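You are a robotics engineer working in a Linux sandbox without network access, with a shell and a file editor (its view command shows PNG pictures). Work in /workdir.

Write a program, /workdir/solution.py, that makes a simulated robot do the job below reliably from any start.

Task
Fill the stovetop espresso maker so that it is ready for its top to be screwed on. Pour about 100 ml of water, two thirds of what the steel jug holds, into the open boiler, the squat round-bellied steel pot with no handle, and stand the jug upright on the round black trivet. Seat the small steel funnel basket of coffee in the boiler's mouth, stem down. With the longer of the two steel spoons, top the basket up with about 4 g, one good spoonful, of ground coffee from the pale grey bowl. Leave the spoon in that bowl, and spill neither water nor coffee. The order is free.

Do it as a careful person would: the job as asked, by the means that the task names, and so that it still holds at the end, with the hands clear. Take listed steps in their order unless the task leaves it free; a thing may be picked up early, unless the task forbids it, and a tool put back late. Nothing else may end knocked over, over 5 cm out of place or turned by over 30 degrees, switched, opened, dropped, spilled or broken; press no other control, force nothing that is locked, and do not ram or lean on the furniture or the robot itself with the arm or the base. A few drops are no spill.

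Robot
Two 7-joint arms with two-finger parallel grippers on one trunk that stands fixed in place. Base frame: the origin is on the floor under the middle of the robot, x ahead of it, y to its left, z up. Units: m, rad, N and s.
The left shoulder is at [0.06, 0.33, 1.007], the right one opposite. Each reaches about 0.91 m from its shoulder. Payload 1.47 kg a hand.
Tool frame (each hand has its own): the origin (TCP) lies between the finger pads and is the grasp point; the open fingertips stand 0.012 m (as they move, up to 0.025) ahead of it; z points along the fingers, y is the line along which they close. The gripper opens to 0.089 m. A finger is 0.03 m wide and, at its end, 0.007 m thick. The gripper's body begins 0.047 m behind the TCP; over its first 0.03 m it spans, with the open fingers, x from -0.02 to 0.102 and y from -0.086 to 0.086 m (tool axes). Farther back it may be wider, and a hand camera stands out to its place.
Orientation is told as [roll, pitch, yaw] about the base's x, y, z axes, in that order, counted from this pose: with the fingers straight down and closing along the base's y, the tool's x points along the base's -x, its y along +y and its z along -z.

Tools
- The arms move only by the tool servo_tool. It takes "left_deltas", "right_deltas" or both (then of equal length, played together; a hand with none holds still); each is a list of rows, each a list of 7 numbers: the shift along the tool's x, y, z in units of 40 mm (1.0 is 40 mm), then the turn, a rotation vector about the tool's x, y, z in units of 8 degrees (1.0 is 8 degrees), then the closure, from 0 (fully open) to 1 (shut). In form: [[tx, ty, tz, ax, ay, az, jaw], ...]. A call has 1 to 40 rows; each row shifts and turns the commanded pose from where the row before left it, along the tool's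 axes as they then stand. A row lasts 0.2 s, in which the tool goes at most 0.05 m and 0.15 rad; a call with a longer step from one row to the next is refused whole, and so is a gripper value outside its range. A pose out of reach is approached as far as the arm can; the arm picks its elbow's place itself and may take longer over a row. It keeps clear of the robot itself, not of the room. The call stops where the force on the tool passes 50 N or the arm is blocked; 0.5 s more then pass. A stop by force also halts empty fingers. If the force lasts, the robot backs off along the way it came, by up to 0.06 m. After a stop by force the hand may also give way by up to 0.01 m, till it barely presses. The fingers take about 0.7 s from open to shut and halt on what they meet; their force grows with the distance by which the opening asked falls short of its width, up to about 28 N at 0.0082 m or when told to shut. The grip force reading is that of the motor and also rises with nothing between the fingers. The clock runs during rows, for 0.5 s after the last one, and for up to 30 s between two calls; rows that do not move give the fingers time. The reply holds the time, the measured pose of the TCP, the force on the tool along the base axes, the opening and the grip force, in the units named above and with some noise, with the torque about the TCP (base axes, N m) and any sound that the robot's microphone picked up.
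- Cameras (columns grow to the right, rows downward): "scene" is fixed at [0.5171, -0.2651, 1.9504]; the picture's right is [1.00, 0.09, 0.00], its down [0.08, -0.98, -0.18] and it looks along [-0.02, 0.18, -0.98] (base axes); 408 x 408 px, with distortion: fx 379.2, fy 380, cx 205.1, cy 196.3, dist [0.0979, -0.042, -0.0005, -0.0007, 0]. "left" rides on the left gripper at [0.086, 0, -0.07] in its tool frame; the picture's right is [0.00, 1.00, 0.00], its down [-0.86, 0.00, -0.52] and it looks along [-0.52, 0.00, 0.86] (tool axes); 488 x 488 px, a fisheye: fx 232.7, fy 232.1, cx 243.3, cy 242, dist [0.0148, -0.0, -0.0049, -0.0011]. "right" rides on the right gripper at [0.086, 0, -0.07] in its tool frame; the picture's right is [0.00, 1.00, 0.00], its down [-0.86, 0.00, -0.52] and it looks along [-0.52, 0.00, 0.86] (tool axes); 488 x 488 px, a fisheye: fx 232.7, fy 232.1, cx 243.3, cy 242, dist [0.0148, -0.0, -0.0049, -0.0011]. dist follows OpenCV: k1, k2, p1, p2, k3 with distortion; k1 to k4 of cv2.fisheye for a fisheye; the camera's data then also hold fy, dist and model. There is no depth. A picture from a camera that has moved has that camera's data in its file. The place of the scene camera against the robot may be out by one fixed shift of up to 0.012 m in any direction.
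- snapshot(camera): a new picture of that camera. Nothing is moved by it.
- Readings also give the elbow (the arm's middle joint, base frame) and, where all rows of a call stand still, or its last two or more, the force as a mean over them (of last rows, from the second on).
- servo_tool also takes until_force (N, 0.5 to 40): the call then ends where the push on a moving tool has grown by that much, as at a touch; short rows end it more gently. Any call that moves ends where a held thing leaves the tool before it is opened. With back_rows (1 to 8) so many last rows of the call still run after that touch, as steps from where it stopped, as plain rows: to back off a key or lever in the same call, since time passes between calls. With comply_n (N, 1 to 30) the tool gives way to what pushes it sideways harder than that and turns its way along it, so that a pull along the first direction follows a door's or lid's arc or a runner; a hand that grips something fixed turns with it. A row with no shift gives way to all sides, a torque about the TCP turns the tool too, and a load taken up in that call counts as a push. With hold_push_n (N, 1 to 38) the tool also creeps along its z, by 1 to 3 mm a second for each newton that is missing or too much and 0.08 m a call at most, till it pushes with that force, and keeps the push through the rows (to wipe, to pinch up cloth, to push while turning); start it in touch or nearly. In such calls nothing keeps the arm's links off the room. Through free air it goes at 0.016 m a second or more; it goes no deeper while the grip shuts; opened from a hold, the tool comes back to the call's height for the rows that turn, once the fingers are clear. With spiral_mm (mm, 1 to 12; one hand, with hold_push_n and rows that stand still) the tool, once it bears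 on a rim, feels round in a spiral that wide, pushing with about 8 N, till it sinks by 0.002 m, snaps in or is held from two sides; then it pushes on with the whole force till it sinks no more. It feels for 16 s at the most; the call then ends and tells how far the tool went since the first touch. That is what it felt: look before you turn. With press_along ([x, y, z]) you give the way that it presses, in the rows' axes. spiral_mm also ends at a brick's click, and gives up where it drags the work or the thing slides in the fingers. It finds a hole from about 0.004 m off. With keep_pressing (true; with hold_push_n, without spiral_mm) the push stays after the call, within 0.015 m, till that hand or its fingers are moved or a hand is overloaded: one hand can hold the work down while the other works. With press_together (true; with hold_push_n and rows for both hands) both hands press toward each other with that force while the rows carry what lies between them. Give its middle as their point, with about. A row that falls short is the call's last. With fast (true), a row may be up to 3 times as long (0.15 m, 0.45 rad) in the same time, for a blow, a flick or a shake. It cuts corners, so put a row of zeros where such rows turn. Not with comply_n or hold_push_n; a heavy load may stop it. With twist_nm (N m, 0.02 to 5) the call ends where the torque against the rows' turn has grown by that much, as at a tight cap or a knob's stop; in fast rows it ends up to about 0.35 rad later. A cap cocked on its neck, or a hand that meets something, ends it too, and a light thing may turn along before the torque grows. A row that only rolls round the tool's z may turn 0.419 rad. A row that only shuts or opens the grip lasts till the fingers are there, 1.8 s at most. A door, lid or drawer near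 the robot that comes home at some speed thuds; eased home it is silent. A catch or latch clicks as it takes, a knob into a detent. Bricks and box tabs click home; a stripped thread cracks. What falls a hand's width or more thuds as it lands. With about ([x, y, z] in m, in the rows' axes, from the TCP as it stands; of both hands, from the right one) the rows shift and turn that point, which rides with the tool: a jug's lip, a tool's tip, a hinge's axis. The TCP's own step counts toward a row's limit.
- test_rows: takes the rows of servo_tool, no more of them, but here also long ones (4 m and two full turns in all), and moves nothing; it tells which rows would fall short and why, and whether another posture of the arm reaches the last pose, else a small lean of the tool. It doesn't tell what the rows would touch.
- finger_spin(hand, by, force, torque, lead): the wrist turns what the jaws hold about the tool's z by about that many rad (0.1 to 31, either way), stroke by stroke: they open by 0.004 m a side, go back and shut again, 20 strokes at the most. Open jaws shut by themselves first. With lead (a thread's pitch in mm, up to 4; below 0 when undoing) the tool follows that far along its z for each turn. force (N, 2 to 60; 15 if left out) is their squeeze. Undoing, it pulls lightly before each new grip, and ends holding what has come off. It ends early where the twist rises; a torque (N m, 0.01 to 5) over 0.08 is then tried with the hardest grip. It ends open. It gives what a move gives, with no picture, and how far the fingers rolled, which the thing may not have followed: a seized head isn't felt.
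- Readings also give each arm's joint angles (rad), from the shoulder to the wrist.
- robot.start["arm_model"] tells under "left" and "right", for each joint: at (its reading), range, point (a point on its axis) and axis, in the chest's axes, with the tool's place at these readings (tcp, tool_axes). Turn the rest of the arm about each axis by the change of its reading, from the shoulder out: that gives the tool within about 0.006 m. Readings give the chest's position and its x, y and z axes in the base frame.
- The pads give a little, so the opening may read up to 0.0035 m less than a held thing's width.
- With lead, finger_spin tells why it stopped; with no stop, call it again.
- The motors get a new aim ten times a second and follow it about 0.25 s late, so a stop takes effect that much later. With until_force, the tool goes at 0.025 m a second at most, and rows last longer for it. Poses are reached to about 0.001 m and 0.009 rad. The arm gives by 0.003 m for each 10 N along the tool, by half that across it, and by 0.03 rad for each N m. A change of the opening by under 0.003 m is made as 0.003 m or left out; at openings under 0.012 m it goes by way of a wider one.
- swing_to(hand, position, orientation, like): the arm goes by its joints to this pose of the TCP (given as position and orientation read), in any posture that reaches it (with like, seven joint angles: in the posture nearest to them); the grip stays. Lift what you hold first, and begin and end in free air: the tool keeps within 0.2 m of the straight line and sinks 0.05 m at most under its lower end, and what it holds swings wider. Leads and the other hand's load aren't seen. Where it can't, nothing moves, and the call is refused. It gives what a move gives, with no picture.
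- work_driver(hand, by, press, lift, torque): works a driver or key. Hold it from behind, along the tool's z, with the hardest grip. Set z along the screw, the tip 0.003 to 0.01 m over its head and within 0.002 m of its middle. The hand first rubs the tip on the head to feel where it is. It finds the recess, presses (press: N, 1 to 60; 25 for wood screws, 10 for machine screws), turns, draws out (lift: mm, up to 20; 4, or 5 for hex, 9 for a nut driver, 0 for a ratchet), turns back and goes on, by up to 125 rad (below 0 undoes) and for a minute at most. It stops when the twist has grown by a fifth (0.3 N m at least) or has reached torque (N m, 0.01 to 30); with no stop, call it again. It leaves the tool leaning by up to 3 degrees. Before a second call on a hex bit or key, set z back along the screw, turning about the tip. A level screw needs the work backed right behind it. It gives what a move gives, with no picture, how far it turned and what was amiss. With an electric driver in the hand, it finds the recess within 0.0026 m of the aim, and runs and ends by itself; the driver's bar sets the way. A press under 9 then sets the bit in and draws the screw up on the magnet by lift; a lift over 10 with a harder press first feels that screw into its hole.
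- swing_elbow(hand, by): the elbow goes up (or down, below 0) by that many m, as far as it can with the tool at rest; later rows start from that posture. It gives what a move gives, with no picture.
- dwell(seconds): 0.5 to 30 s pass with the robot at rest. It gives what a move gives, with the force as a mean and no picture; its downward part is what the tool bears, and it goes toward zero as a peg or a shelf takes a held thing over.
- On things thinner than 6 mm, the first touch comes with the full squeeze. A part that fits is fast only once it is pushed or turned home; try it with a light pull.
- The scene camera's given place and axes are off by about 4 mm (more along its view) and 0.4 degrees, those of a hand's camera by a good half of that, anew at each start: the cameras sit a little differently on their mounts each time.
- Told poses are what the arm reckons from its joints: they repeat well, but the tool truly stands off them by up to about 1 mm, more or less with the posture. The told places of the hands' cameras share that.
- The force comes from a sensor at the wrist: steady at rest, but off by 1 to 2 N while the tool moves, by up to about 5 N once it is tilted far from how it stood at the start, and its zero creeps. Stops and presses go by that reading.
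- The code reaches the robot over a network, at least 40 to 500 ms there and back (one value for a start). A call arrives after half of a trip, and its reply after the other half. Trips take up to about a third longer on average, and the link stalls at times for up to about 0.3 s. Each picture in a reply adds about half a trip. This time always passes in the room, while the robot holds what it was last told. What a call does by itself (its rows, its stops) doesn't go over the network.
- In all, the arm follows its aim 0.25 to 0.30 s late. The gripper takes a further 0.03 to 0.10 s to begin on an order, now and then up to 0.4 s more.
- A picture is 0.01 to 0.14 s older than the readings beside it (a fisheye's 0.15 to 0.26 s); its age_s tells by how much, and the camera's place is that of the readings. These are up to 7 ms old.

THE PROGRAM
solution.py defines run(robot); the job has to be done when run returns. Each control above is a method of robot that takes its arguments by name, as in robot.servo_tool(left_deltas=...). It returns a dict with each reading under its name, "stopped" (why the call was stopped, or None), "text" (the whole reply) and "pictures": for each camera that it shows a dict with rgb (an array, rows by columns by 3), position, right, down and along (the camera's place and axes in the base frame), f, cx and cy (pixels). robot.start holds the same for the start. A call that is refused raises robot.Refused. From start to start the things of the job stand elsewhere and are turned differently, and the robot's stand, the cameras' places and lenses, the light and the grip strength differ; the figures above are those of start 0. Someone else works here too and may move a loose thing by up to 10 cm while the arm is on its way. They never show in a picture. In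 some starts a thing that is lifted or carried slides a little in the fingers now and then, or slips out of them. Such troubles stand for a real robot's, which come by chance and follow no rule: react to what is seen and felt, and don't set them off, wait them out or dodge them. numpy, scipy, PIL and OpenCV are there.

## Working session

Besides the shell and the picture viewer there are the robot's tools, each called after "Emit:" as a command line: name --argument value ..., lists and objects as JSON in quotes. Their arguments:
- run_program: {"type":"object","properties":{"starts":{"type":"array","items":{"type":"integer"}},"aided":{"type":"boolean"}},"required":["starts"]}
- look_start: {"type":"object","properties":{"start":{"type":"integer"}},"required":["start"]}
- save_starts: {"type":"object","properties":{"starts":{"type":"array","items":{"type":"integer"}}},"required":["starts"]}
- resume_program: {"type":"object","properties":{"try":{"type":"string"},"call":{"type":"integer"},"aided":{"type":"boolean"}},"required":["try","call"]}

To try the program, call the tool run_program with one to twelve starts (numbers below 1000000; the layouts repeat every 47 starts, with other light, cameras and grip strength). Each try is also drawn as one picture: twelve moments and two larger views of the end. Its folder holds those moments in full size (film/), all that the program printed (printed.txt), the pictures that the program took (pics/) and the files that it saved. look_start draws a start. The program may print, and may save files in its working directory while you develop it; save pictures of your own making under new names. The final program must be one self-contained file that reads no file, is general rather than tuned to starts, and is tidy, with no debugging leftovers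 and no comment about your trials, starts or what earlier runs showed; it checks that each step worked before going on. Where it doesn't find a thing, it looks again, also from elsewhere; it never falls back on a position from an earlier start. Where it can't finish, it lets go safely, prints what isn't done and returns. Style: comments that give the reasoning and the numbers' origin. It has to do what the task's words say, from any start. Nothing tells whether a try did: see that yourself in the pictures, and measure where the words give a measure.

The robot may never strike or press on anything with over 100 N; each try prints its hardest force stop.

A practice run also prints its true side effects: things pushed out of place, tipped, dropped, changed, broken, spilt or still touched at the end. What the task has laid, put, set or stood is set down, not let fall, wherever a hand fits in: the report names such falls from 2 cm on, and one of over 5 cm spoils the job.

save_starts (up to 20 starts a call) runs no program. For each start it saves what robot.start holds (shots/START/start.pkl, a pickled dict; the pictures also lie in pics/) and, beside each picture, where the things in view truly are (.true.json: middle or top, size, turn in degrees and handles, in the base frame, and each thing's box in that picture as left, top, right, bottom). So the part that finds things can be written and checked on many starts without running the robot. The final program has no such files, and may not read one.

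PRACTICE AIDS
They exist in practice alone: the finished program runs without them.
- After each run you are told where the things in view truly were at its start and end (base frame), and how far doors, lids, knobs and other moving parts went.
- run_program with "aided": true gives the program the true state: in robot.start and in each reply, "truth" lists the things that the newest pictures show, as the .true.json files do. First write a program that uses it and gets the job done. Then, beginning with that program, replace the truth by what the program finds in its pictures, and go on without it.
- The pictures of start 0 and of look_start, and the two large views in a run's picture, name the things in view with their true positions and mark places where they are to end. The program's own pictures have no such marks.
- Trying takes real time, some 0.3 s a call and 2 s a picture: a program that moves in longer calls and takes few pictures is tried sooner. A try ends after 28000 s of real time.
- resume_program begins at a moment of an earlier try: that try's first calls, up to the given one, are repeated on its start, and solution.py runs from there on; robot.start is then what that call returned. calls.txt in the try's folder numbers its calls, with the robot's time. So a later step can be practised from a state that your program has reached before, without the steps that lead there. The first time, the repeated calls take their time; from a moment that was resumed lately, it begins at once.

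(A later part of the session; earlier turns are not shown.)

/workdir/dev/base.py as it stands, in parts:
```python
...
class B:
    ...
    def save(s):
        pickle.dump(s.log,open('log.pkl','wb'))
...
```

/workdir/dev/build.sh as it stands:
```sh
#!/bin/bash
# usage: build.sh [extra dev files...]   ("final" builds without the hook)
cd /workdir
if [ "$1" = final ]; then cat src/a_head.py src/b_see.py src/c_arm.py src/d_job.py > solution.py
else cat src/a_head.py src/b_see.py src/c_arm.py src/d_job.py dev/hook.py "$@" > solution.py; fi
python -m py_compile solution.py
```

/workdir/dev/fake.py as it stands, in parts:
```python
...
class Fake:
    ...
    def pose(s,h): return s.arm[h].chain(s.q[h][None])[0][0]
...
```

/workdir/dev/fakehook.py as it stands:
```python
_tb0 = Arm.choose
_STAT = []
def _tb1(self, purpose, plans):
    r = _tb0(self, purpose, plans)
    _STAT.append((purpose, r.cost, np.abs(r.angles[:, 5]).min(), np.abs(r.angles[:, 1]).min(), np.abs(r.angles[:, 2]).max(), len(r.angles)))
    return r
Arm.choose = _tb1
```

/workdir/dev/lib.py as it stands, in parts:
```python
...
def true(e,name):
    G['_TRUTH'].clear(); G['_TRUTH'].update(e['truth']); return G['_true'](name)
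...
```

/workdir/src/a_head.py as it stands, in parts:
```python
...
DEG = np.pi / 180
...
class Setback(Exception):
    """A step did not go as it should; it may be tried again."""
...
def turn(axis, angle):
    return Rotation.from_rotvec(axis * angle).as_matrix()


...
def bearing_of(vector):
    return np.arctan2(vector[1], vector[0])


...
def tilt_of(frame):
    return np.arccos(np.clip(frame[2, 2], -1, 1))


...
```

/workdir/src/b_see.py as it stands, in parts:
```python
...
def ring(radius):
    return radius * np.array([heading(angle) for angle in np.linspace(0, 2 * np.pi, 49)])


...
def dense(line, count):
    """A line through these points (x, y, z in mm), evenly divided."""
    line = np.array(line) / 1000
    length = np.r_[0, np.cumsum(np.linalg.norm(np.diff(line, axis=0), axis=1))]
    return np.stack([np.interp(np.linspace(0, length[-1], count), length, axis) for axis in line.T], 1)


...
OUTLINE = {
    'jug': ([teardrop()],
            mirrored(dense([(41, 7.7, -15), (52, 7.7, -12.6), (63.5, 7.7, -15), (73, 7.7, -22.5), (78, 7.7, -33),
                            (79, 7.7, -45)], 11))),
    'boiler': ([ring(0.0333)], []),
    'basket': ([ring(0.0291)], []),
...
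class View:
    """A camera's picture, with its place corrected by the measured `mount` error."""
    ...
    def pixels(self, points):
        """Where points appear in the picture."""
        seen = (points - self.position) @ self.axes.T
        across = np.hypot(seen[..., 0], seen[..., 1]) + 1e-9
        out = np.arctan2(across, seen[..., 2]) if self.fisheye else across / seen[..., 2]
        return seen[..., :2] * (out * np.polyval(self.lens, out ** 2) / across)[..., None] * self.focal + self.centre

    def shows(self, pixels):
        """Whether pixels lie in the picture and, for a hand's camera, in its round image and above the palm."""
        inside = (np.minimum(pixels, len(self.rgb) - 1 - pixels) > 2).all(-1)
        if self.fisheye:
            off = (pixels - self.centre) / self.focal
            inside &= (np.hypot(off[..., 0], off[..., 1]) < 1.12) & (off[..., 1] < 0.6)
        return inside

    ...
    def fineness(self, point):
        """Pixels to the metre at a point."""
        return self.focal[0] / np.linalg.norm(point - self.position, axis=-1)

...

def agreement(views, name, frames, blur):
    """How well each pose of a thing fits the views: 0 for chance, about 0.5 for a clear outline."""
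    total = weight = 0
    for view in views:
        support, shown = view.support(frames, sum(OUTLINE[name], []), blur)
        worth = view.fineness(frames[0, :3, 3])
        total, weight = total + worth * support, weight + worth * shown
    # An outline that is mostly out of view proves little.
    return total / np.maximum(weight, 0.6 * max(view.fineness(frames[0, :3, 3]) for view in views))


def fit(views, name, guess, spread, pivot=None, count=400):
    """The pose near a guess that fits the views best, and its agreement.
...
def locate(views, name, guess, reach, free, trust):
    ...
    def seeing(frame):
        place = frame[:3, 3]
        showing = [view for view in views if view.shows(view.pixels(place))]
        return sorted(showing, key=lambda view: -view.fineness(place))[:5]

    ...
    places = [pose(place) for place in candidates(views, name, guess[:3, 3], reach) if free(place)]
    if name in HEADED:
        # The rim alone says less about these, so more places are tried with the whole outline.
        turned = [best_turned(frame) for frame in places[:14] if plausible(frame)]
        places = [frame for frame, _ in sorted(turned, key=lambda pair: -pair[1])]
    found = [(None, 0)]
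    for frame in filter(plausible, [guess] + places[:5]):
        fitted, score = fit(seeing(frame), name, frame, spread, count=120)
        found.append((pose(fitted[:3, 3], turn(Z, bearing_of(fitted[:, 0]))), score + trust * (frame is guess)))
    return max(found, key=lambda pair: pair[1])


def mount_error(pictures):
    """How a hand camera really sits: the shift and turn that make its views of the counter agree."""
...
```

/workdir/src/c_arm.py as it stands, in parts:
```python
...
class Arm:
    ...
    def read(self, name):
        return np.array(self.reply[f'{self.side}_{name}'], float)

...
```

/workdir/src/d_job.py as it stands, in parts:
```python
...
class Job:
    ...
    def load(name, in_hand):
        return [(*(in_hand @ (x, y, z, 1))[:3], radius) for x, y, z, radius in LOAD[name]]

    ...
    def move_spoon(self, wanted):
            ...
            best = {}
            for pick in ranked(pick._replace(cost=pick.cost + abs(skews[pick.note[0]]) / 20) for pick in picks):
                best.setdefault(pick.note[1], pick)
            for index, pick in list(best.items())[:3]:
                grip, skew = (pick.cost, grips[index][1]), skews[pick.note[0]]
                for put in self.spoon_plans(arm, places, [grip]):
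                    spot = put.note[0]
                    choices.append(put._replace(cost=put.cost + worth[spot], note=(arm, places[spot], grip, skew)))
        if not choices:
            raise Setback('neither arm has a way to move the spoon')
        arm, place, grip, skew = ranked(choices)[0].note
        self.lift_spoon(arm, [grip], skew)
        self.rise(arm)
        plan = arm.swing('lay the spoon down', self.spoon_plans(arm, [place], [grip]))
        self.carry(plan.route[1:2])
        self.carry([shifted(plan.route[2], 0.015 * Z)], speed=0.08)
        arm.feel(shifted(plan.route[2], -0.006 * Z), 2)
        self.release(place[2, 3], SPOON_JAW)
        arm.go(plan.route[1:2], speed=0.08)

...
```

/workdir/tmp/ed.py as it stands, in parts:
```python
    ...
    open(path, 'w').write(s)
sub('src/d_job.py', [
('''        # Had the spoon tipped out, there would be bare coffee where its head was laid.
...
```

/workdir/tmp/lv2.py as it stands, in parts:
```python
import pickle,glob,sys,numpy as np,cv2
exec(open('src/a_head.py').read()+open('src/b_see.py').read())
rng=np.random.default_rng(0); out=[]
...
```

```bash
cd /workdir; python - <<'E'
p='src/b_see.py'; s=open(p).read()
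s=s.replace('''def agreement(views, name, frames, blur):
    """How well each pose of a thing fits the views: 0 for chance, about 0.5 for a clear outline."""
    total = weight = 0
    for view in views:
        support, shown = view.support(frames, sum(OUTLINE[name], []), blur)
''','''def agreement(views, name, frames, blur, rim_only=False):
    """How well each pose of a thing fits the views: 0 for chance, about 0.5 for a clear outline."""
    rim, rest = OUTLINE[name]
    total = weight = 0
    for view in views:
        support, shown = view.support(frames, rim if rim_only else rim + rest, blur)
''')
s=s.replace('''        found.append((pose(fitted[:3, 3], turn(Z, bearing_of(fitted[:, 0]))), score + trust * (frame is guess)))
''','''        # Any two long straight edges fit a handle. A real thing's rim agrees at least 0.75 as well as the whole.
        limit = agreement(seeing(frame), name, fitted[None], 0.001, rim_only=True)[0] / 0.75
        score = score + trust if frame is guess else min(score, limit)
        found.append((pose(fitted[:3, 3], turn(Z, bearing_of(fitted[:, 0]))), score))
''')
open(p,'w').write(s)
p='src/d_job.py'; s=open(p).read()
s=s.replace('''        if not choices:
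            raise Setback('neither arm has a way to move the spoon')
''','''        if not choices:
            # A place out of all reach is likelier a wrong find, so the next survey starts afresh.
            self.lost = 'spoon'
            raise Setback('neither arm has a way to move the spoon')
''')
open(p,'w').write(s)
E
python -W ignore tmp/rp.py
```

```text
['000_scene', '000_left', '000_right', '005_left', '009_left', '012_left', '018_right', '022_right', '025_right', '029_right', '031_right', '034_right']
0 spoon [0.543 0.389 0.926] 87 0.39 at truth 0.4
0 upturned spoon [0.652 0.19  0.913] 75 0.29 at truth 0.3
1 spoon [0.543 0.388 0.926] 87 0.38 at truth 0.39
1 upturned spoon [ 0.913 -0.008  0.913] -50 0.31 at truth 0.3
2 spoon [0.543 0.389 0.926] 87 0.38 at truth 0.39
2 upturned spoon [0.652 0.191 0.913] 75 0.29 at truth 0.3
3 spoon [0.543 0.389 0.926] 88 0.37 at truth 0.39
3 upturned spoon [ 0.918 -0.005  0.913] -47 0.31 at truth 0.3
```

```bash
cd /workdir; dev/build.sh; timeout 500 python -W ignore dev/fake.py 3 21 2>&1 | tail -12; dev/build.sh final; md5sum solution.py; awk 'length>120' solution.py
```

```text
3  robot 403s pics 50 cpu 8s turns 0 moves 1 [] []
21  robot 403s pics 49 cpu 6s turns 1 moves 1 [] []
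1c2f3a85faec00eec5f5f779432cadb1  solution.py
```

Emit:
run_program --starts '[159,40,41,42,43,44,45,46,163,164,165,166]'

```text
start 159: the program ran to its end; ended at 503 s after 303 calls; force stops 0; side effects: none; picture: runs/074_start159/film.png
truly, at the start (base frame, m): steel milk jug middle [0.522, -0.164, 0.965], turned -90.0 degrees; espresso maker boiler middle [0.55, 0.06, 0.944], turned -67.0 degrees; trivet top [0.697, -0.382, 0.928], turned -90.0 degrees; coffee funnel basket middle [0.45, 0.42, 0.941], turned -163.0 degrees; moka pot top [0.55, 0.06, 0.914], turned -67.0 degrees; spoon middle [0.837, -0.07, 0.921], turned 143.0 degrees; cereal bowl middle [0.741, 0.239, 0.942], turned -64.0 degrees
truly, at the end (base frame, m): steel milk jug middle [0.681, -0.387, 0.983], turned -166.0 degrees; espresso maker boiler middle [0.55, 0.06, 0.944], turned -67.0 degrees; trivet top [0.697, -0.382, 0.928], turned -90.0 degrees; coffee funnel basket middle [0.55, 0.06, 0.948], turned 146.0 degrees; moka pot top [0.55, 0.06, 0.914], turned -67.0 degrees; spoon middle [0.703, 0.206, 0.968], turned 43.0 degrees; cereal bowl middle [0.741, 0.236, 0.942], turned -71.0 degrees
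truly, parts that move: oven mode dial turns from 0 (shut) to 270 (open) degrees: 0 at the start, 0 to 0 on the way, 0 at the end; oven temperature dial turns from 0 (shut) to 260 (open) degrees: 0 at the start, 0 to 0 on the way, 0 at the end; espresso maker lid turns from 0 (shut) to 108 (open) degrees: -0 at the start, -0 to -0 on the way, -0 at the end; swing-top jar clasp turns from 0 (shut) to 75 (open) degrees: 33 at the start, 33 to 33 on the way, 33 at the end; rear right ring knob turns from 0 (shut) to 285 (open) degrees: 0 at the start, 0 to 0 on the way, 0 at the end; front right ring knob turns from 0 (shut) to 285 (open) degrees: 0 at the start, 0 to 0 on the way, 0 at the end; swing-top jar lid turns from 0 (shut) to 192 (open) degrees: 192 at the start, 192 to 192 on the way, 192 at the end
Setback: the left hand was stopped: stopped in row 5 (left hand): the held thing left the tool; the commanded pose is now the measured one.
The espresso maker is ready for its top, with about 100 ml of water in it.

start 40: the simulator could not run this start; take another

start 41: the program ran to its end; ended at 366 s after 230 calls; force stops 0; side effects: none; picture: runs/074_start41/film.png
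truly, at the start (base frame, m): steel milk jug middle [0.437, -0.092, 0.965], turned -29.0 degrees; espresso maker boiler middle [0.502, 0.083, 0.944], turned 10.0 degrees; trivet top [0.614, -0.356, 0.928], turned 34.0 degrees; coffee funnel basket middle [0.438, 0.217, 0.941], turned 30.0 degrees; moka pot top [0.502, 0.083, 0.914], turned 10.0 degrees; spoon middle [0.711, -0.102, 0.921], turned -3.0 degrees; cereal bowl middle [0.737, 0.208, 0.942], turned 175.0 degrees; trivet middle [0.614, -0.356, 0.919], turned 34.0 degrees
truly, at the end (base frame, m): steel milk jug middle [0.596, -0.361, 0.983], turned -166.0 degrees; espresso maker boiler middle [0.501, 0.083, 0.944], turned 10.0 degrees; coffee funnel basket middle [0.501, 0.083, 0.948], turned 33.0 degrees; spoon middle [0.691, 0.195, 0.967], turned 16.0 degrees; cereal bowl middle [0.737, 0.208, 0.942], turned 175.0 degrees; trivet middle [0.614, -0.356, 0.919], turned 34.0 degrees
truly, parts that move: espresso maker lid turns from 0 (shut) to 108 (open) degrees: -0 at the start, -0 to -0 on the way, -0 at the end; rear right ring knob turns from 0 (shut) to 285 (open) degrees: 0 at the start, 0 to 0 on the way, 0 at the end; front right ring knob turns from 0 (shut) to 285 (open) degrees: 0 at the start, 0 to 0 on the way, 0 at the end; swing-top jar clasp turns from 0 (shut) to 75 (open) degrees: 33 at the start, 33 to 33 on the way, 33 at the end; swing-top jar lid turns from 0 (shut) to 192 (open) degrees: 192 at the start, 192 to 192 on the way, 192 at the end
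The espresso maker is ready for its top, with about 98 ml of water in it.

start 42: the program ran to its end; ended at 399 s after 259 calls; force stops 0; side effects: none; picture: runs/074_start42/film.png
truly, at the start (base frame, m): steel milk jug middle [0.383, 0.104, 0.965], turned 57.0 degrees; espresso maker boiler middle [0.378, 0.272, 0.944], turned -107.0 degrees; trivet top [0.641, -0.331, 0.928], turned -177.0 degrees; coffee funnel basket middle [0.513, 0.369, 0.941], turned 91.0 degrees; moka pot top [0.378, 0.272, 0.914], turned -107.0 degrees; spoon middle [0.773, 0.051, 0.921], turned 87.0 degrees; cereal bowl middle [0.725, 0.284, 0.942], turned 11.0 degrees; trivet middle [0.641, -0.331, 0.919], turned -177.0 degrees; sponge middle [0.66, -0.48, 0.926]
truly, at the end (base frame, m): steel milk jug middle [0.622, -0.322, 0.983], turned 165.0 degrees; espresso maker boiler middle [0.379, 0.273, 0.944], turned -107.0 degrees; trivet top [0.641, -0.331, 0.928], turned -177.0 degrees; coffee funnel basket middle [0.379, 0.273, 0.948], turned 60.0 degrees; moka pot top [0.379, 0.273, 0.914], turned -107.0 degrees; spoon middle [0.714, 0.33, 0.968], turned -74.0 degrees; cereal bowl middle [0.725, 0.284, 0.942], turned 11.0 degrees
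truly, parts that move: espresso maker lid turns from 0 (shut) to 108 (open) degrees: -0 at the start, -0 to -0 on the way, -0 at the end; rear right ring knob turns from 0 (shut) to 285 (open) degrees: 0 at the start, 0 to 0 on the way, 0 at the end; front right ring knob turns from 0 (shut) to 285 (open) degrees: 0 at the start, 0 to 0 on the way, 0 at the end; swing-top jar clasp turns from 0 (shut) to 75 (open) degrees: 33 at the start, 33 to 33 on the way, 33 at the end; timer start key slides from 0 (shut) to 2 (open) mm: -0 at the start, -0 to -0 on the way, -0 at the end; swing-top jar lid turns from 0 (shut) to 192 (open) degrees: 192 at the start, 192 to 192 on the way, 192 at the end
The espresso maker is ready for its top, with about 101 ml of water in it.

start 43: the program ran to its end; ended at 321 s after 208 calls; force stops 0; side effects: none; picture: runs/074_start43/film.png
truly, at the start (base frame, m): steel milk jug middle [0.46, -0.304, 0.965], turned 172.0 degrees; espresso maker boiler middle [0.525, -0.126, 0.944], turned -100.0 degrees; trivet top [0.655, -0.325, 0.928], turned -102.0 degrees; coffee funnel basket middle [0.397, 0.354, 0.941], turned 21.0 degrees; moka pot top [0.525, -0.126, 0.914], turned -100.0 degrees; spoon middle [0.722, -0.049, 0.921], turned -92.0 degrees; cereal bowl middle [0.766, 0.223, 0.942], turned 105.0 degrees
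truly, at the end (base frame, m): steel milk jug middle [0.636, -0.318, 0.983], turned 164.0 degrees; espresso maker boiler middle [0.525, -0.126, 0.944], turned -100.0 degrees; trivet top [0.655, -0.325, 0.928], turned -102.0 degrees; coffee funnel basket middle [0.525, -0.127, 0.948], turned -58.0 degrees; moka pot top [0.525, -0.126, 0.914], turned -100.0 degrees; spoon middle [0.733, 0.255, 0.968], turned -45.0 degrees; cereal bowl middle [0.766, 0.223, 0.942], turned 105.0 degrees
truly, parts that move: espresso maker lid turns from 0 (shut) to 108 (open) degrees: -0 at the start, -0 to -0 on the way, -0 at the end; swing-top jar clasp turns from 0 (shut) to 75 (open) degrees: 33 at the start, 33 to 33 on the way, 33 at the end; rear right ring knob turns from 0 (shut) to 285 (open) degrees: 0 at the start, 0 to 0 on the way, 0 at the end; front right ring knob turns from 0 (shut) to 285 (open) degrees: 0 at the start, 0 to 0 on the way, 0 at the end; swing-top jar lid turns from 0 (shut) to 192 (open) degrees: 192 at the start, 192 to 192 on the way, 192 at the end; timer dial turns from 0 (shut) to 300 (open) degrees: 0 at the start, 0 to 0 on the way, 0 at the end; rear left ring knob turns from 0 (shut) to 285 (open) degrees: 0 at the start, 0 to 0 on the way, 0 at the end; timer start key slides from 0 (shut) to 2 (open) mm: -0 at the start, -0 to -0 on the way, -0 at the end
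The espresso maker is ready for its top, with about 99 ml of water in it.

start 44: the program ran to its end; ended at 412 s after 332 calls; force stops 0; side effects: none; picture: runs/074_start44/film.png
truly, at the start (base frame, m): steel milk jug middle [0.427, -0.233, 0.965], turned 7.0 degrees; espresso maker boiler middle [0.542, -0.08, 0.944], turned -79.0 degrees; trivet top [0.674, -0.314, 0.928], turned 38.0 degrees; coffee funnel basket middle [0.343, 0.366, 0.931], turned 165.0 degrees; moka pot top [0.542, -0.08, 0.914], turned -79.0 degrees; spoon middle [0.714, -0.058, 0.921], turned 89.0 degrees; cereal bowl middle [0.684, 0.281, 0.942], turned -96.0 degrees
truly, at the end (base frame, m): steel milk jug middle [0.427, -0.233, 0.965], turned 7.0 degrees; espresso maker boiler middle [0.542, -0.08, 0.944], turned -79.0 degrees; trivet top [0.674, -0.314, 0.928], turned 38.0 degrees; coffee funnel basket middle [0.343, 0.366, 0.931], turned 165.0 degrees; moka pot top [0.542, -0.08, 0.914], turned -79.0 degrees; spoon middle [0.714, -0.058, 0.921], turned 89.0 degrees; cereal bowl middle [0.684, 0.281, 0.942], turned -96.0 degrees
truly, parts that move: espresso maker lid turns from 0 (shut) to 108 (open) degrees: -0 at the start, -0 to -0 on the way, -0 at the end; cloth cupboard drawer slides from 0 (shut) to 475 (open) mm: 0 at the start, 0 to 0 on the way, 0 at the end
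Setback: the basket cannot be found.
Setback: the basket cannot be found.
Setback: the basket cannot be found.
Setback: the basket cannot be found.
Setback: the basket cannot be found.
Not done: find the things; pour the water; stand the jug on the trivet; seat the basket; top up the coffee; leave the spoon in the bowl.

start 45: the program ran to its end; ended at 346 s after 208 calls; force stops 0; side effects: none; picture: runs/074_start45/film.png
truly, at the start (base frame, m): steel milk jug middle [0.42, -0.241, 0.965], turned -145.0 degrees; espresso maker boiler middle [0.394, 0.141, 0.944], turned -93.0 degrees; trivet top [0.63, -0.27, 0.928], turned 113.0 degrees; coffee funnel basket middle [0.467, 0.305, 0.941], turned -100.0 degrees; moka pot top [0.394, 0.141, 0.914], turned -93.0 degrees; spoon middle [0.743, -0.026, 0.921], turned -73.0 degrees; cereal bowl middle [0.637, 0.242, 0.942], turned 7.0 degrees
truly, at the end (base frame, m): steel milk jug middle [0.612, -0.274, 0.983], turned -166.0 degrees; espresso maker boiler middle [0.393, 0.141, 0.944], turned -93.0 degrees; trivet top [0.63, -0.27, 0.928], turned 113.0 degrees; coffee funnel basket middle [0.393, 0.141, 0.948], turned -130.0 degrees; moka pot top [0.393, 0.141, 0.914], turned -93.0 degrees; spoon middle [0.625, 0.287, 0.968], turned -74.0 degrees; cereal bowl middle [0.637, 0.242, 0.942], turned 7.0 degrees
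truly, parts that move: espresso maker lid turns from 0 (shut) to 108 (open) degrees: -0 at the start, -0 to -0 on the way, -0 at the end; cloth cupboard drawer slides from 0 (shut) to 475 (open) mm: 0 at the start, 0 to 0 on the way, 0 at the end
The espresso maker is ready for its top, with about 99 ml of water in it.

start 46: the program ran to its end; ended at 457 s after 257 calls; force stops 0; side effects: none; picture: runs/074_start46/film.png
truly, at the start (base frame, m): steel milk jug middle [0.497, -0.163, 0.965], turned -146.0 degrees; espresso maker boiler middle [0.443, 0.183, 0.944], turned 43.0 degrees; trivet top [0.731, -0.288, 0.928], turned 101.0 degrees; coffee funnel basket middle [0.415, 0.032, 0.941], turned -15.0 degrees; moka pot top [0.443, 0.183, 0.914], turned 43.0 degrees; spoon middle [0.733, 0.016, 0.921], turned 87.0 degrees; cereal bowl middle [0.719, 0.254, 0.942], turned 122.0 degrees
truly, at the end (base frame, m): steel milk jug middle [0.721, -0.272, 0.983], turned 120.0 degrees; espresso maker boiler middle [0.443, 0.183, 0.944], turned 43.0 degrees; trivet top [0.731, -0.288, 0.928], turned 101.0 degrees; coffee funnel basket middle [0.443, 0.183, 0.948], turned -23.0 degrees; moka pot top [0.443, 0.183, 0.914], turned 43.0 degrees; spoon middle [0.697, 0.295, 0.968], turned -61.0 degrees; cereal bowl middle [0.719, 0.254, 0.942], turned 122.0 degrees
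truly, parts that move: oven mode dial turns from 0 (shut) to 270 (open) degrees: 0 at the start, 0 to 0 on the way, 0 at the end; oven temperature dial turns from 0 (shut) to 260 (open) degrees: 0 at the start, 0 to 0 on the way, 0 at the end; espresso maker lid turns from 0 (shut) to 108 (open) degrees: -0 at the start, -0 to -0 on the way, -0 at the end; swing-top jar clasp turns from 0 (shut) to 75 (open) degrees: 33 at the start, 33 to 33 on the way, 33 at the end; swing-top jar lid turns from 0 (shut) to 192 (open) degrees: 192 at the start, 192 to 192 on the way, 192 at the end
The espresso maker is ready for its top, with about 98 ml of water in it.

start 163: the program ran to its end; ended at 350 s after 228 calls; force stops 0; side effects: none; picture: runs/074_start163/film.png
truly, at the start (base frame, m): steel milk jug middle [0.488, -0.315, 0.965], turned -36.0 degrees; espresso maker boiler middle [0.582, 0.011, 0.944], turned -110.0 degrees; trivet top [0.708, -0.42, 0.928], turned -179.0 degrees; coffee funnel basket middle [0.438, 0.037, 0.941], turned 138.0 degrees; moka pot top [0.582, 0.011, 0.914], turned -110.0 degrees; spoon middle [0.716, -0.136, 0.921], turned -9.0 degrees; cereal bowl middle [0.74, 0.226, 0.942], turned -17.0 degrees
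truly, at the end (base frame, m): steel milk jug middle [0.693, -0.424, 0.983], turned -151.0 degrees; espresso maker boiler middle [0.582, 0.011, 0.944], turned -110.0 degrees; trivet top [0.708, -0.42, 0.928], turned -179.0 degrees; coffee funnel basket middle [0.582, 0.011, 0.948], turned 140.0 degrees; moka pot top [0.582, 0.011, 0.914], turned -110.0 degrees; spoon middle [0.708, 0.194, 0.968], turned 43.0 degrees; cereal bowl middle [0.74, 0.226, 0.942], turned -16.0 degrees
truly, parts that move: espresso maker lid turns from 0 (shut) to 108 (open) degrees: -0 at the start, -0 to -0 on the way, -0 at the end; swing-top jar lid turns from 0 (shut) to 192 (open) degrees: 192 at the start, 192 to 192 on the way, 192 at the end; swing-top jar clasp turns from 0 (shut) to 75 (open) degrees: 33 at the start, 33 to 33 on the way, 33 at the end
The espresso maker is ready for its top, with about 99 ml of water in it.

start 164: the program ran to its end; ended at 378 s after 246 calls; force stops 0; side effects: none; picture: runs/074_start164/film.png
truly, at the start (base frame, m): steel milk jug middle [0.482, -0.074, 0.965], turned -111.0 degrees; espresso maker boiler middle [0.348, 0.179, 0.944], turned 23.0 degrees; trivet top [0.612, -0.336, 0.928], turned 141.0 degrees; coffee funnel basket middle [0.38, 0.315, 0.941], turned 19.0 degrees; moka pot top [0.348, 0.179, 0.914], turned 23.0 degrees; spoon middle [0.644, 0.02, 0.921], turned 85.0 degrees; cereal bowl middle [0.653, 0.253, 0.942], turned 53.0 degrees; trivet middle [0.612, -0.336, 0.919], turned 141.0 degrees
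truly, at the end (base frame, m): steel milk jug middle [0.592, -0.338, 0.983], turned -165.0 degrees; espresso maker boiler middle [0.349, 0.18, 0.944], turned 23.0 degrees; trivet top [0.612, -0.336, 0.928], turned 141.0 degrees; coffee funnel basket middle [0.349, 0.181, 0.948], turned -22.0 degrees; moka pot top [0.349, 0.18, 0.914], turned 23.0 degrees; spoon middle [0.642, 0.299, 0.967], turned -76.0 degrees; cereal bowl middle [0.653, 0.253, 0.942], turned 53.0 degrees
truly, parts that move: espresso maker lid turns from 0 (shut) to 108 (open) degrees: -0 at the start, -0 to -0 on the way, -0 at the end; swing-top jar lid turns from 0 (shut) to 192 (open) degrees: 192 at the start, 192 to 192 on the way, 192 at the end
The espresso maker is ready for its top, with about 97 ml of water in it.

start 165: the program ran to its end; ended at 358 s after 228 calls; force stops 0; side effects: none; picture: runs/074_start165/film.png
truly, at the start (base frame, m): steel milk jug middle [0.439, -0.045, 0.965], turned 76.0 degrees; espresso maker boiler middle [0.5, 0.093, 0.944], turned 1.0 degrees; trivet top [0.66, -0.326, 0.928], turned 167.0 degrees; coffee funnel basket middle [0.488, 0.401, 0.941], turned 64.0 degrees; moka pot top [0.5, 0.093, 0.914], turned 1.0 degrees; spoon middle [0.748, -0.092, 0.921], turned 17.0 degrees; cereal bowl middle [0.829, 0.137, 0.942], turned 90.0 degrees
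truly, at the end (base frame, m): steel milk jug middle [0.643, -0.333, 0.983], turned -166.0 degrees; espresso maker boiler middle [0.501, 0.093, 0.944], turned 1.0 degrees; trivet top [0.66, -0.326, 0.928], turned 167.0 degrees; coffee funnel basket middle [0.502, 0.093, 0.948], turned -5.0 degrees; moka pot top [0.501, 0.093, 0.914], turned 1.0 degrees; spoon middle [0.793, 0.111, 0.968], turned 29.0 degrees; cereal bowl middle [0.829, 0.137, 0.942], turned 90.0 degrees; oven mode dial middle [0.375, 0.37, 0.802], turned to 0.0 degrees (shut 0.0, open 270.0)
truly, parts that move: oven mode dial turns from 0 (shut) to 270 (open) degrees: 0 at the start, 0 to 0 on the way, 0 at the end; oven temperature dial turns from 0 (shut) to 260 (open) degrees: 0 at the start, 0 to 0 on the way, 0 at the end; espresso maker lid turns from 0 (shut) to 108 (open) degrees: -0 at the start, -0 to -0 on the way, -0 at the end; swing-top jar clasp turns from 0 (shut) to 75 (open) degrees: 33 at the start, 33 to 33 on the way, 33 at the end; swing-top jar lid turns from 0 (shut) to 192 (open) degrees: 192 at the start, 192 to 192 on the way, 192 at the end; timer start key slides from 0 (shut) to 2 (open) mm: -0 at the start, -0 to -0 on the way, -0 at the end; rear right ring knob turns from 0 (shut) to 285 (open) degrees: 0 at the start, 0 to 0 on the way, 0 at the end; timer dial turns from 0 (shut) to 300 (open) degrees: 0 at the start, 0 to 0 on the way, 0 at the end
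The espresso maker is ready for its top, with about 98 ml of water in it.

start 166: the program ran to its end; ended at 422 s after 278 calls; force stops 0; side effects: none; picture: runs/074_start166/film.png
truly, at the start (base frame, m): steel milk jug middle [0.363, -0.133, 0.965], turned -111.0 degrees; espresso maker boiler middle [0.527, -0.054, 0.944], turned -53.0 degrees; trivet top [0.643, -0.327, 0.928], turned -49.0 degrees; coffee funnel basket middle [0.393, 0.419, 0.941], turned -145.0 degrees; moka pot top [0.527, -0.054, 0.914], turned -53.0 degrees; spoon middle [0.829, -0.097, 0.921], turned 160.0 degrees; cereal bowl middle [0.692, 0.154, 0.942], turned 119.0 degrees
truly, at the end (base frame, m): steel milk jug middle [0.625, -0.322, 0.983], turned 165.0 degrees; espresso maker boiler middle [0.527, -0.055, 0.944], turned -53.0 degrees; trivet top [0.643, -0.327, 0.928], turned -49.0 degrees; coffee funnel basket middle [0.527, -0.055, 0.948], turned 123.0 degrees; spoon middle [0.652, 0.13, 0.969], turned 28.0 degrees; cereal bowl middle [0.692, 0.154, 0.942], turned 119.0 degrees
truly, parts that move: espresso maker lid turns from 0 (shut) to 108 (open) degrees: -0 at the start, -0 to -0 on the way, -0 at the end; front right ring knob turns from 0 (shut) to 285 (open) degrees: 0 at the start, 0 to 0 on the way, 0 at the end; rear right ring knob turns from 0 (shut) to 285 (open) degrees: 0 at the start, 0 to 0 on the way, 0 at the end; swing-top jar clasp turns from 0 (shut) to 75 (open) degrees: 33 at the start, 33 to 33 on the way, 33 at the end; timer start key slides from 0 (shut) to 2 (open) mm: -0 at the start, -0 to -0 on the way, -0 at the end; swing-top jar lid turns from 0 (shut) to 192 (open) degrees: 192 at the start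, 192 to 192 on the way, 192 at the end
The espresso maker is ready for its top, with about 102 ml of water in it.
```

Emit:
save_starts --starts '[44,91,138,185,232,279]'

```text
shots/44: start.pkl, pics/000_scene.true.json, pics/000_right.true.json, pics/000_left.true.json
shots/91: start.pkl, pics/000_scene.true.json, pics/000_right.true.json, pics/000_left.true.json
shots/138: start.pkl, pics/000_scene.true.json, pics/000_right.true.json, pics/000_left.true.json
shots/185: start.pkl, pics/000_scene.true.json, pics/000_right.true.json, pics/000_left.true.json
shots/232: start.pkl, pics/000_scene.true.json, pics/000_right.true.json, pics/000_left.true.json
shots/279: start.pkl, pics/000_scene.true.json, pics/000_right.true.json, pics/000_left.true.json
```

```bash
cd /workdir; ls runs/074_start44/pics | head -40; python - <<'E'
import cv2,glob,numpy as np
d='runs/074_start44/pics/'
fs=sorted(glob.glob(d+'*_left.png'))[:4]+[d+'000_scene.png']
ims=[cv2.resize(cv2.imread(f),(488,488)) for f in fs]; ims.append(ims[0]*0)
cv2.imwrite('tmp/a.png',np.vstack([np.hstack(ims[:3]),np.hstack(ims[3:])])); print(fs)
E
```

```text
000_left.json
000_left.png
000_right.json
000_right.png
000_scene.json
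000_scene.png
005_left.json
005_left.png
009_left.json
009_left.png
012_left.json
012_left.png
018_right.json
018_right.png
021_right.json
021_right.png
024_right.json
024_right.png
030_left.json
030_left.png
034_left.json
034_left.png
037_left.json
037_left.png
043_right.json
043_right.png
046_right.json
046_right.png
049_right.json
049_right.png
056_left.json
056_left.png
059_left.json
059_left.png
063_left.json
063_left.png
069_right.json
069_right.png
072_right.json
072_right.png
['runs/074_start44/pics/000_left.png', 'runs/074_start44/pics/005_left.png', 'runs/074_start44/pics/009_left.png', 'runs/074_start44/pics/012_left.png', 'runs/074_start44/pics/000_scene.png']
```

View /workdir/tmp/a.png

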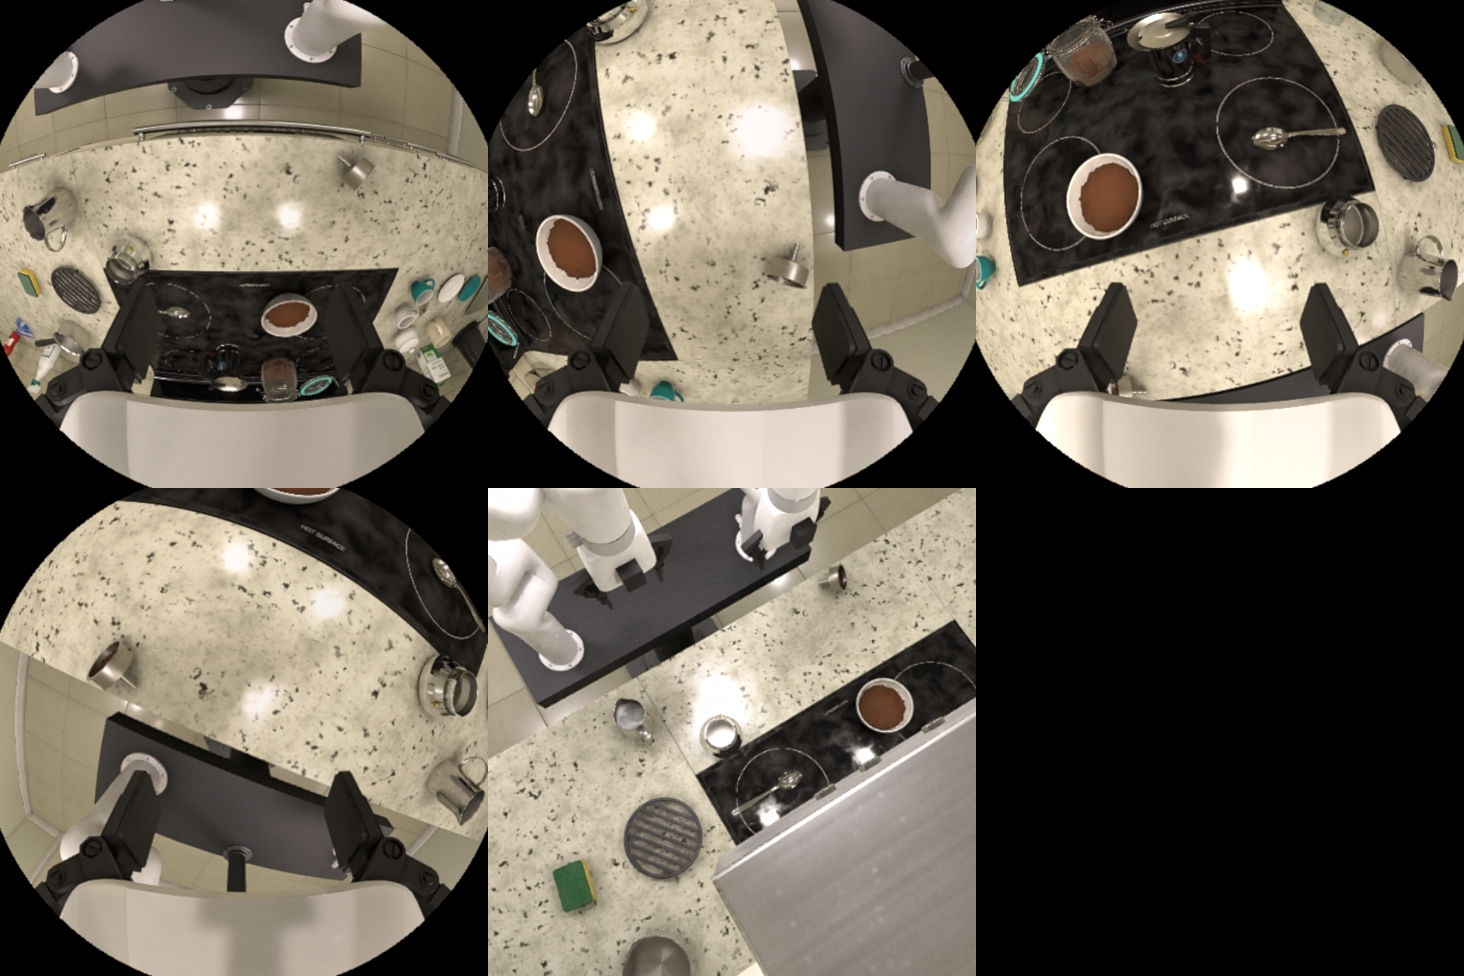

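```bash
cd /workdir; python - <<'E'
import json,glob
for d in sorted(glob.glob('shots/*'),key=lambda s:int(s.split('/')[1])):
    seen=set()
    for f in glob.glob(d+'/pics/*.true.json'):
        j=json.load(open(f)); L=j if isinstance(j,list) else j.get('things',j)
        for t in L:
            if 'basket' in t['name'] and (t.get('tilt',0)>2 or t['centre'][2]<0.94) and not seen: seen.add(1); print(d,t)
print(len(glob.glob('shots/*')))
E
python - <<'E'
import cv2,glob,numpy as np
d='/workdir/runs/074_start44/pics/'
out=[]
for f,(x,y) in (('000_left',(355,170)),('005_left',(300,268)),('012_left',(112,175)),('000_scene',(290,76))):
    im=cv2.imread(d+f+'.png'); out.append(cv2.resize(im[y-40:y+40,x-40:x+40],(480,480),interpolation=cv2.INTER_CUBIC))
cv2.imwrite('/workdir/tmp/a.png',np.vstack([np.hstack(out[:2]),np.hstack(out[2:])]))
E
```

```text
shots/44 {'name': 'coffee funnel basket', 'centre': [0.343, 0.366, 0.931], 'size': [0.068, 0.068, 0.063], 'yaw': 165.0, 'tilt': 57, 'foot_top_z': [0.875, 0.988], 'box': [276, 63, 300, 87]}
shots/91 {'name': 'coffee funnel basket', 'centre': [0.343, 0.366, 0.931], 'size': [0.068, 0.068, 0.063], 'yaw': 165.0, 'tilt': 57, 'foot_top_z': [0.875, 0.988], 'box': [265, 72, 289, 94]}
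shots/138 {'name': 'coffee funnel basket', 'centre': [0.343, 0.366, 0.931], 'size': [0.068, 0.068, 0.063], 'yaw': 165.0, 'tilt': 57, 'foot_top_z': [0.875, 0.988], 'box': [330, 217, 355, 240]}
shots/185 {'name': 'coffee funnel basket', 'centre': [0.343, 0.366, 0.931], 'size': [0.068, 0.068, 0.063], 'yaw': 165.0, 'tilt': 57, 'foot_top_z': [0.875, 0.988], 'box': [330, 186, 358, 209]}
shots/232 {'name': 'coffee funnel basket', 'centre': [0.343, 0.366, 0.931], 'size': [0.068, 0.068, 0.063], 'yaw': 165.0, 'tilt': 57, 'foot_top_z': [0.875, 0.988], 'box': [270, 75, 293, 98]}
shots/279 {'name': 'coffee funnel basket', 'centre': [0.343, 0.366, 0.931], 'size': [0.068, 0.068, 0.063], 'yaw': 165.0, 'tilt': 57, 'foot_top_z': [0.875, 0.988], 'box': [71, 114, 97, 137]}
45
```

View /workdir/tmp/a.png

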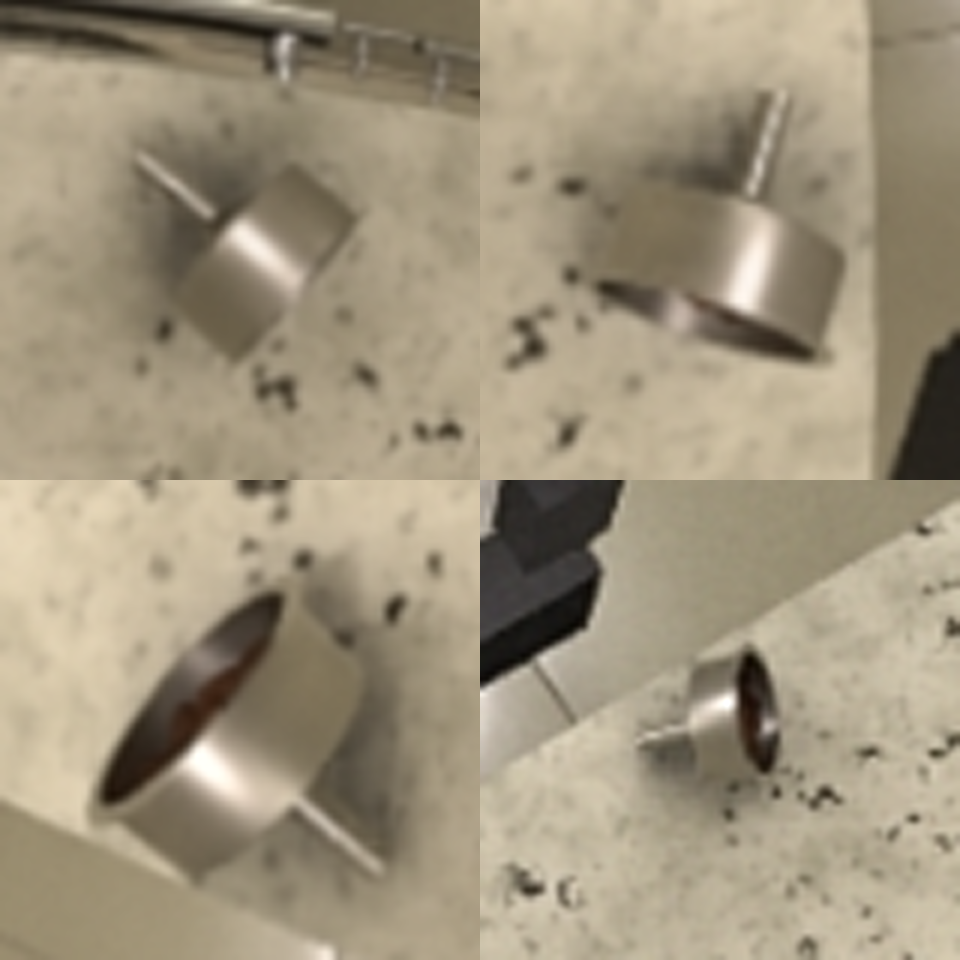

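```bash
cd /workdir; cp src/b_see.py dev/b_see_v11.py; cp src/d_job.py dev/d_job_v11.py; cp src/a_head.py dev/a_head_v11.py; cat > tmp/fb.py <<'E'
import json,glob,sys,numpy as np,cv2,time
from PIL import Image
exec(''.join(open(f'src/{f}.py').read() for f in('a_head','b_see','c_arm','d_job')))
np.set_printoptions(precision=4,suppress=True,linewidth=170)
def pic(d,n):
    j=json.load(open(f'{d}/pics/{n}.json')); j['rgb']=np.array(Image.open(f'{d}/pics/{n}.png').convert('RGB')); return j
def load(d):
    names=sorted((f.split('/')[-1][:-4] for f in glob.glob(d+'/pics/*.png')),key=lambda s:int(s.split('_')[0]))
    M={c:mount_error([pic(d,n) for n in [n for n in names if c in n][:4]]) for c in('left','right')}
    return names,lambda n:View(pic(d,n),M.get(n.split('_')[1]))
def draw(vs,frame,lines,f='tmp/a.png',r=45,z=5,cols=3):
    out=[]
    for v in vs:
        c=v.pixels(frame[:3,3]-0.015*frame[:3,2]); M=np.array([[z,0,z*(r-c[0])],[0,z,z*(r-c[1])]],float)
        im=cv2.warpAffine(v.rgb,M,(2*r*z,2*r*z),flags=cv2.INTER_CUBIC)
        for l in lines:
            for p in v.pixels(l@frame[:3,:3].T+frame[:3,3]): cv2.circle(im,tuple(int(round(t)) for t in M@(*p,1)),1,(0,255,0),-1)
        out.append(im)
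    while len(out)%cols: out.append(out[0]*0)
    cv2.imwrite(f,np.vstack([np.hstack(out[i:i+cols]) for i in range(0,len(out),cols)])[...,::-1])
E
cat > tmp/fb1.py <<'E'
exec(open('tmp/fb.py').read())
names,V=load('runs/074_start44'); c=np.array([.343,.366,.931])
vs=[V(n) for n in names[:21]]; vs=sorted((v for v in vs if v.shows(v.pixels(c))),key=lambda v:-v.fineness(c))[:9]
print([round(v.fineness(c)) for v in vs])
def fr(b): R=turn(Z,b*DEG)@turn(Y,57*DEG); return pose(c+0.0315*R[:,2],R)
F=np.array([fr(b) for b in range(360)]); b=agreement(vs,'basket',F,0.002).argmax(); print(b)
f,s=fit(vs,'basket',F[b],(.002,.002,.002,2*DEG,2*DEG,0)); print(f,s,tilt_of(f)/DEG,bearing_of(f[:,2])/DEG)
np.save('tmp/f44.npy',f)
L=[ring(.0291),ring(.034),ring(.030)-.027*Z,dense([(0,0,-27),(0,0,-63)],8)]
draw(vs,f,L)
E
python -W ignore tmp/fb1.py
```

```text
[807, 716, 710, 647, 587, 560, 550, 531, 380]
55
[[ 0.3215 -0.8151  0.482   0.3579]
 [ 0.459   0.5793  0.6736  0.3873]
 [-0.8283  0.0047  0.5603  0.949 ]
 [ 0.      0.      0.      1.    ]] 0.4083243344560402 55.92161792385344 54.41322278086162
```

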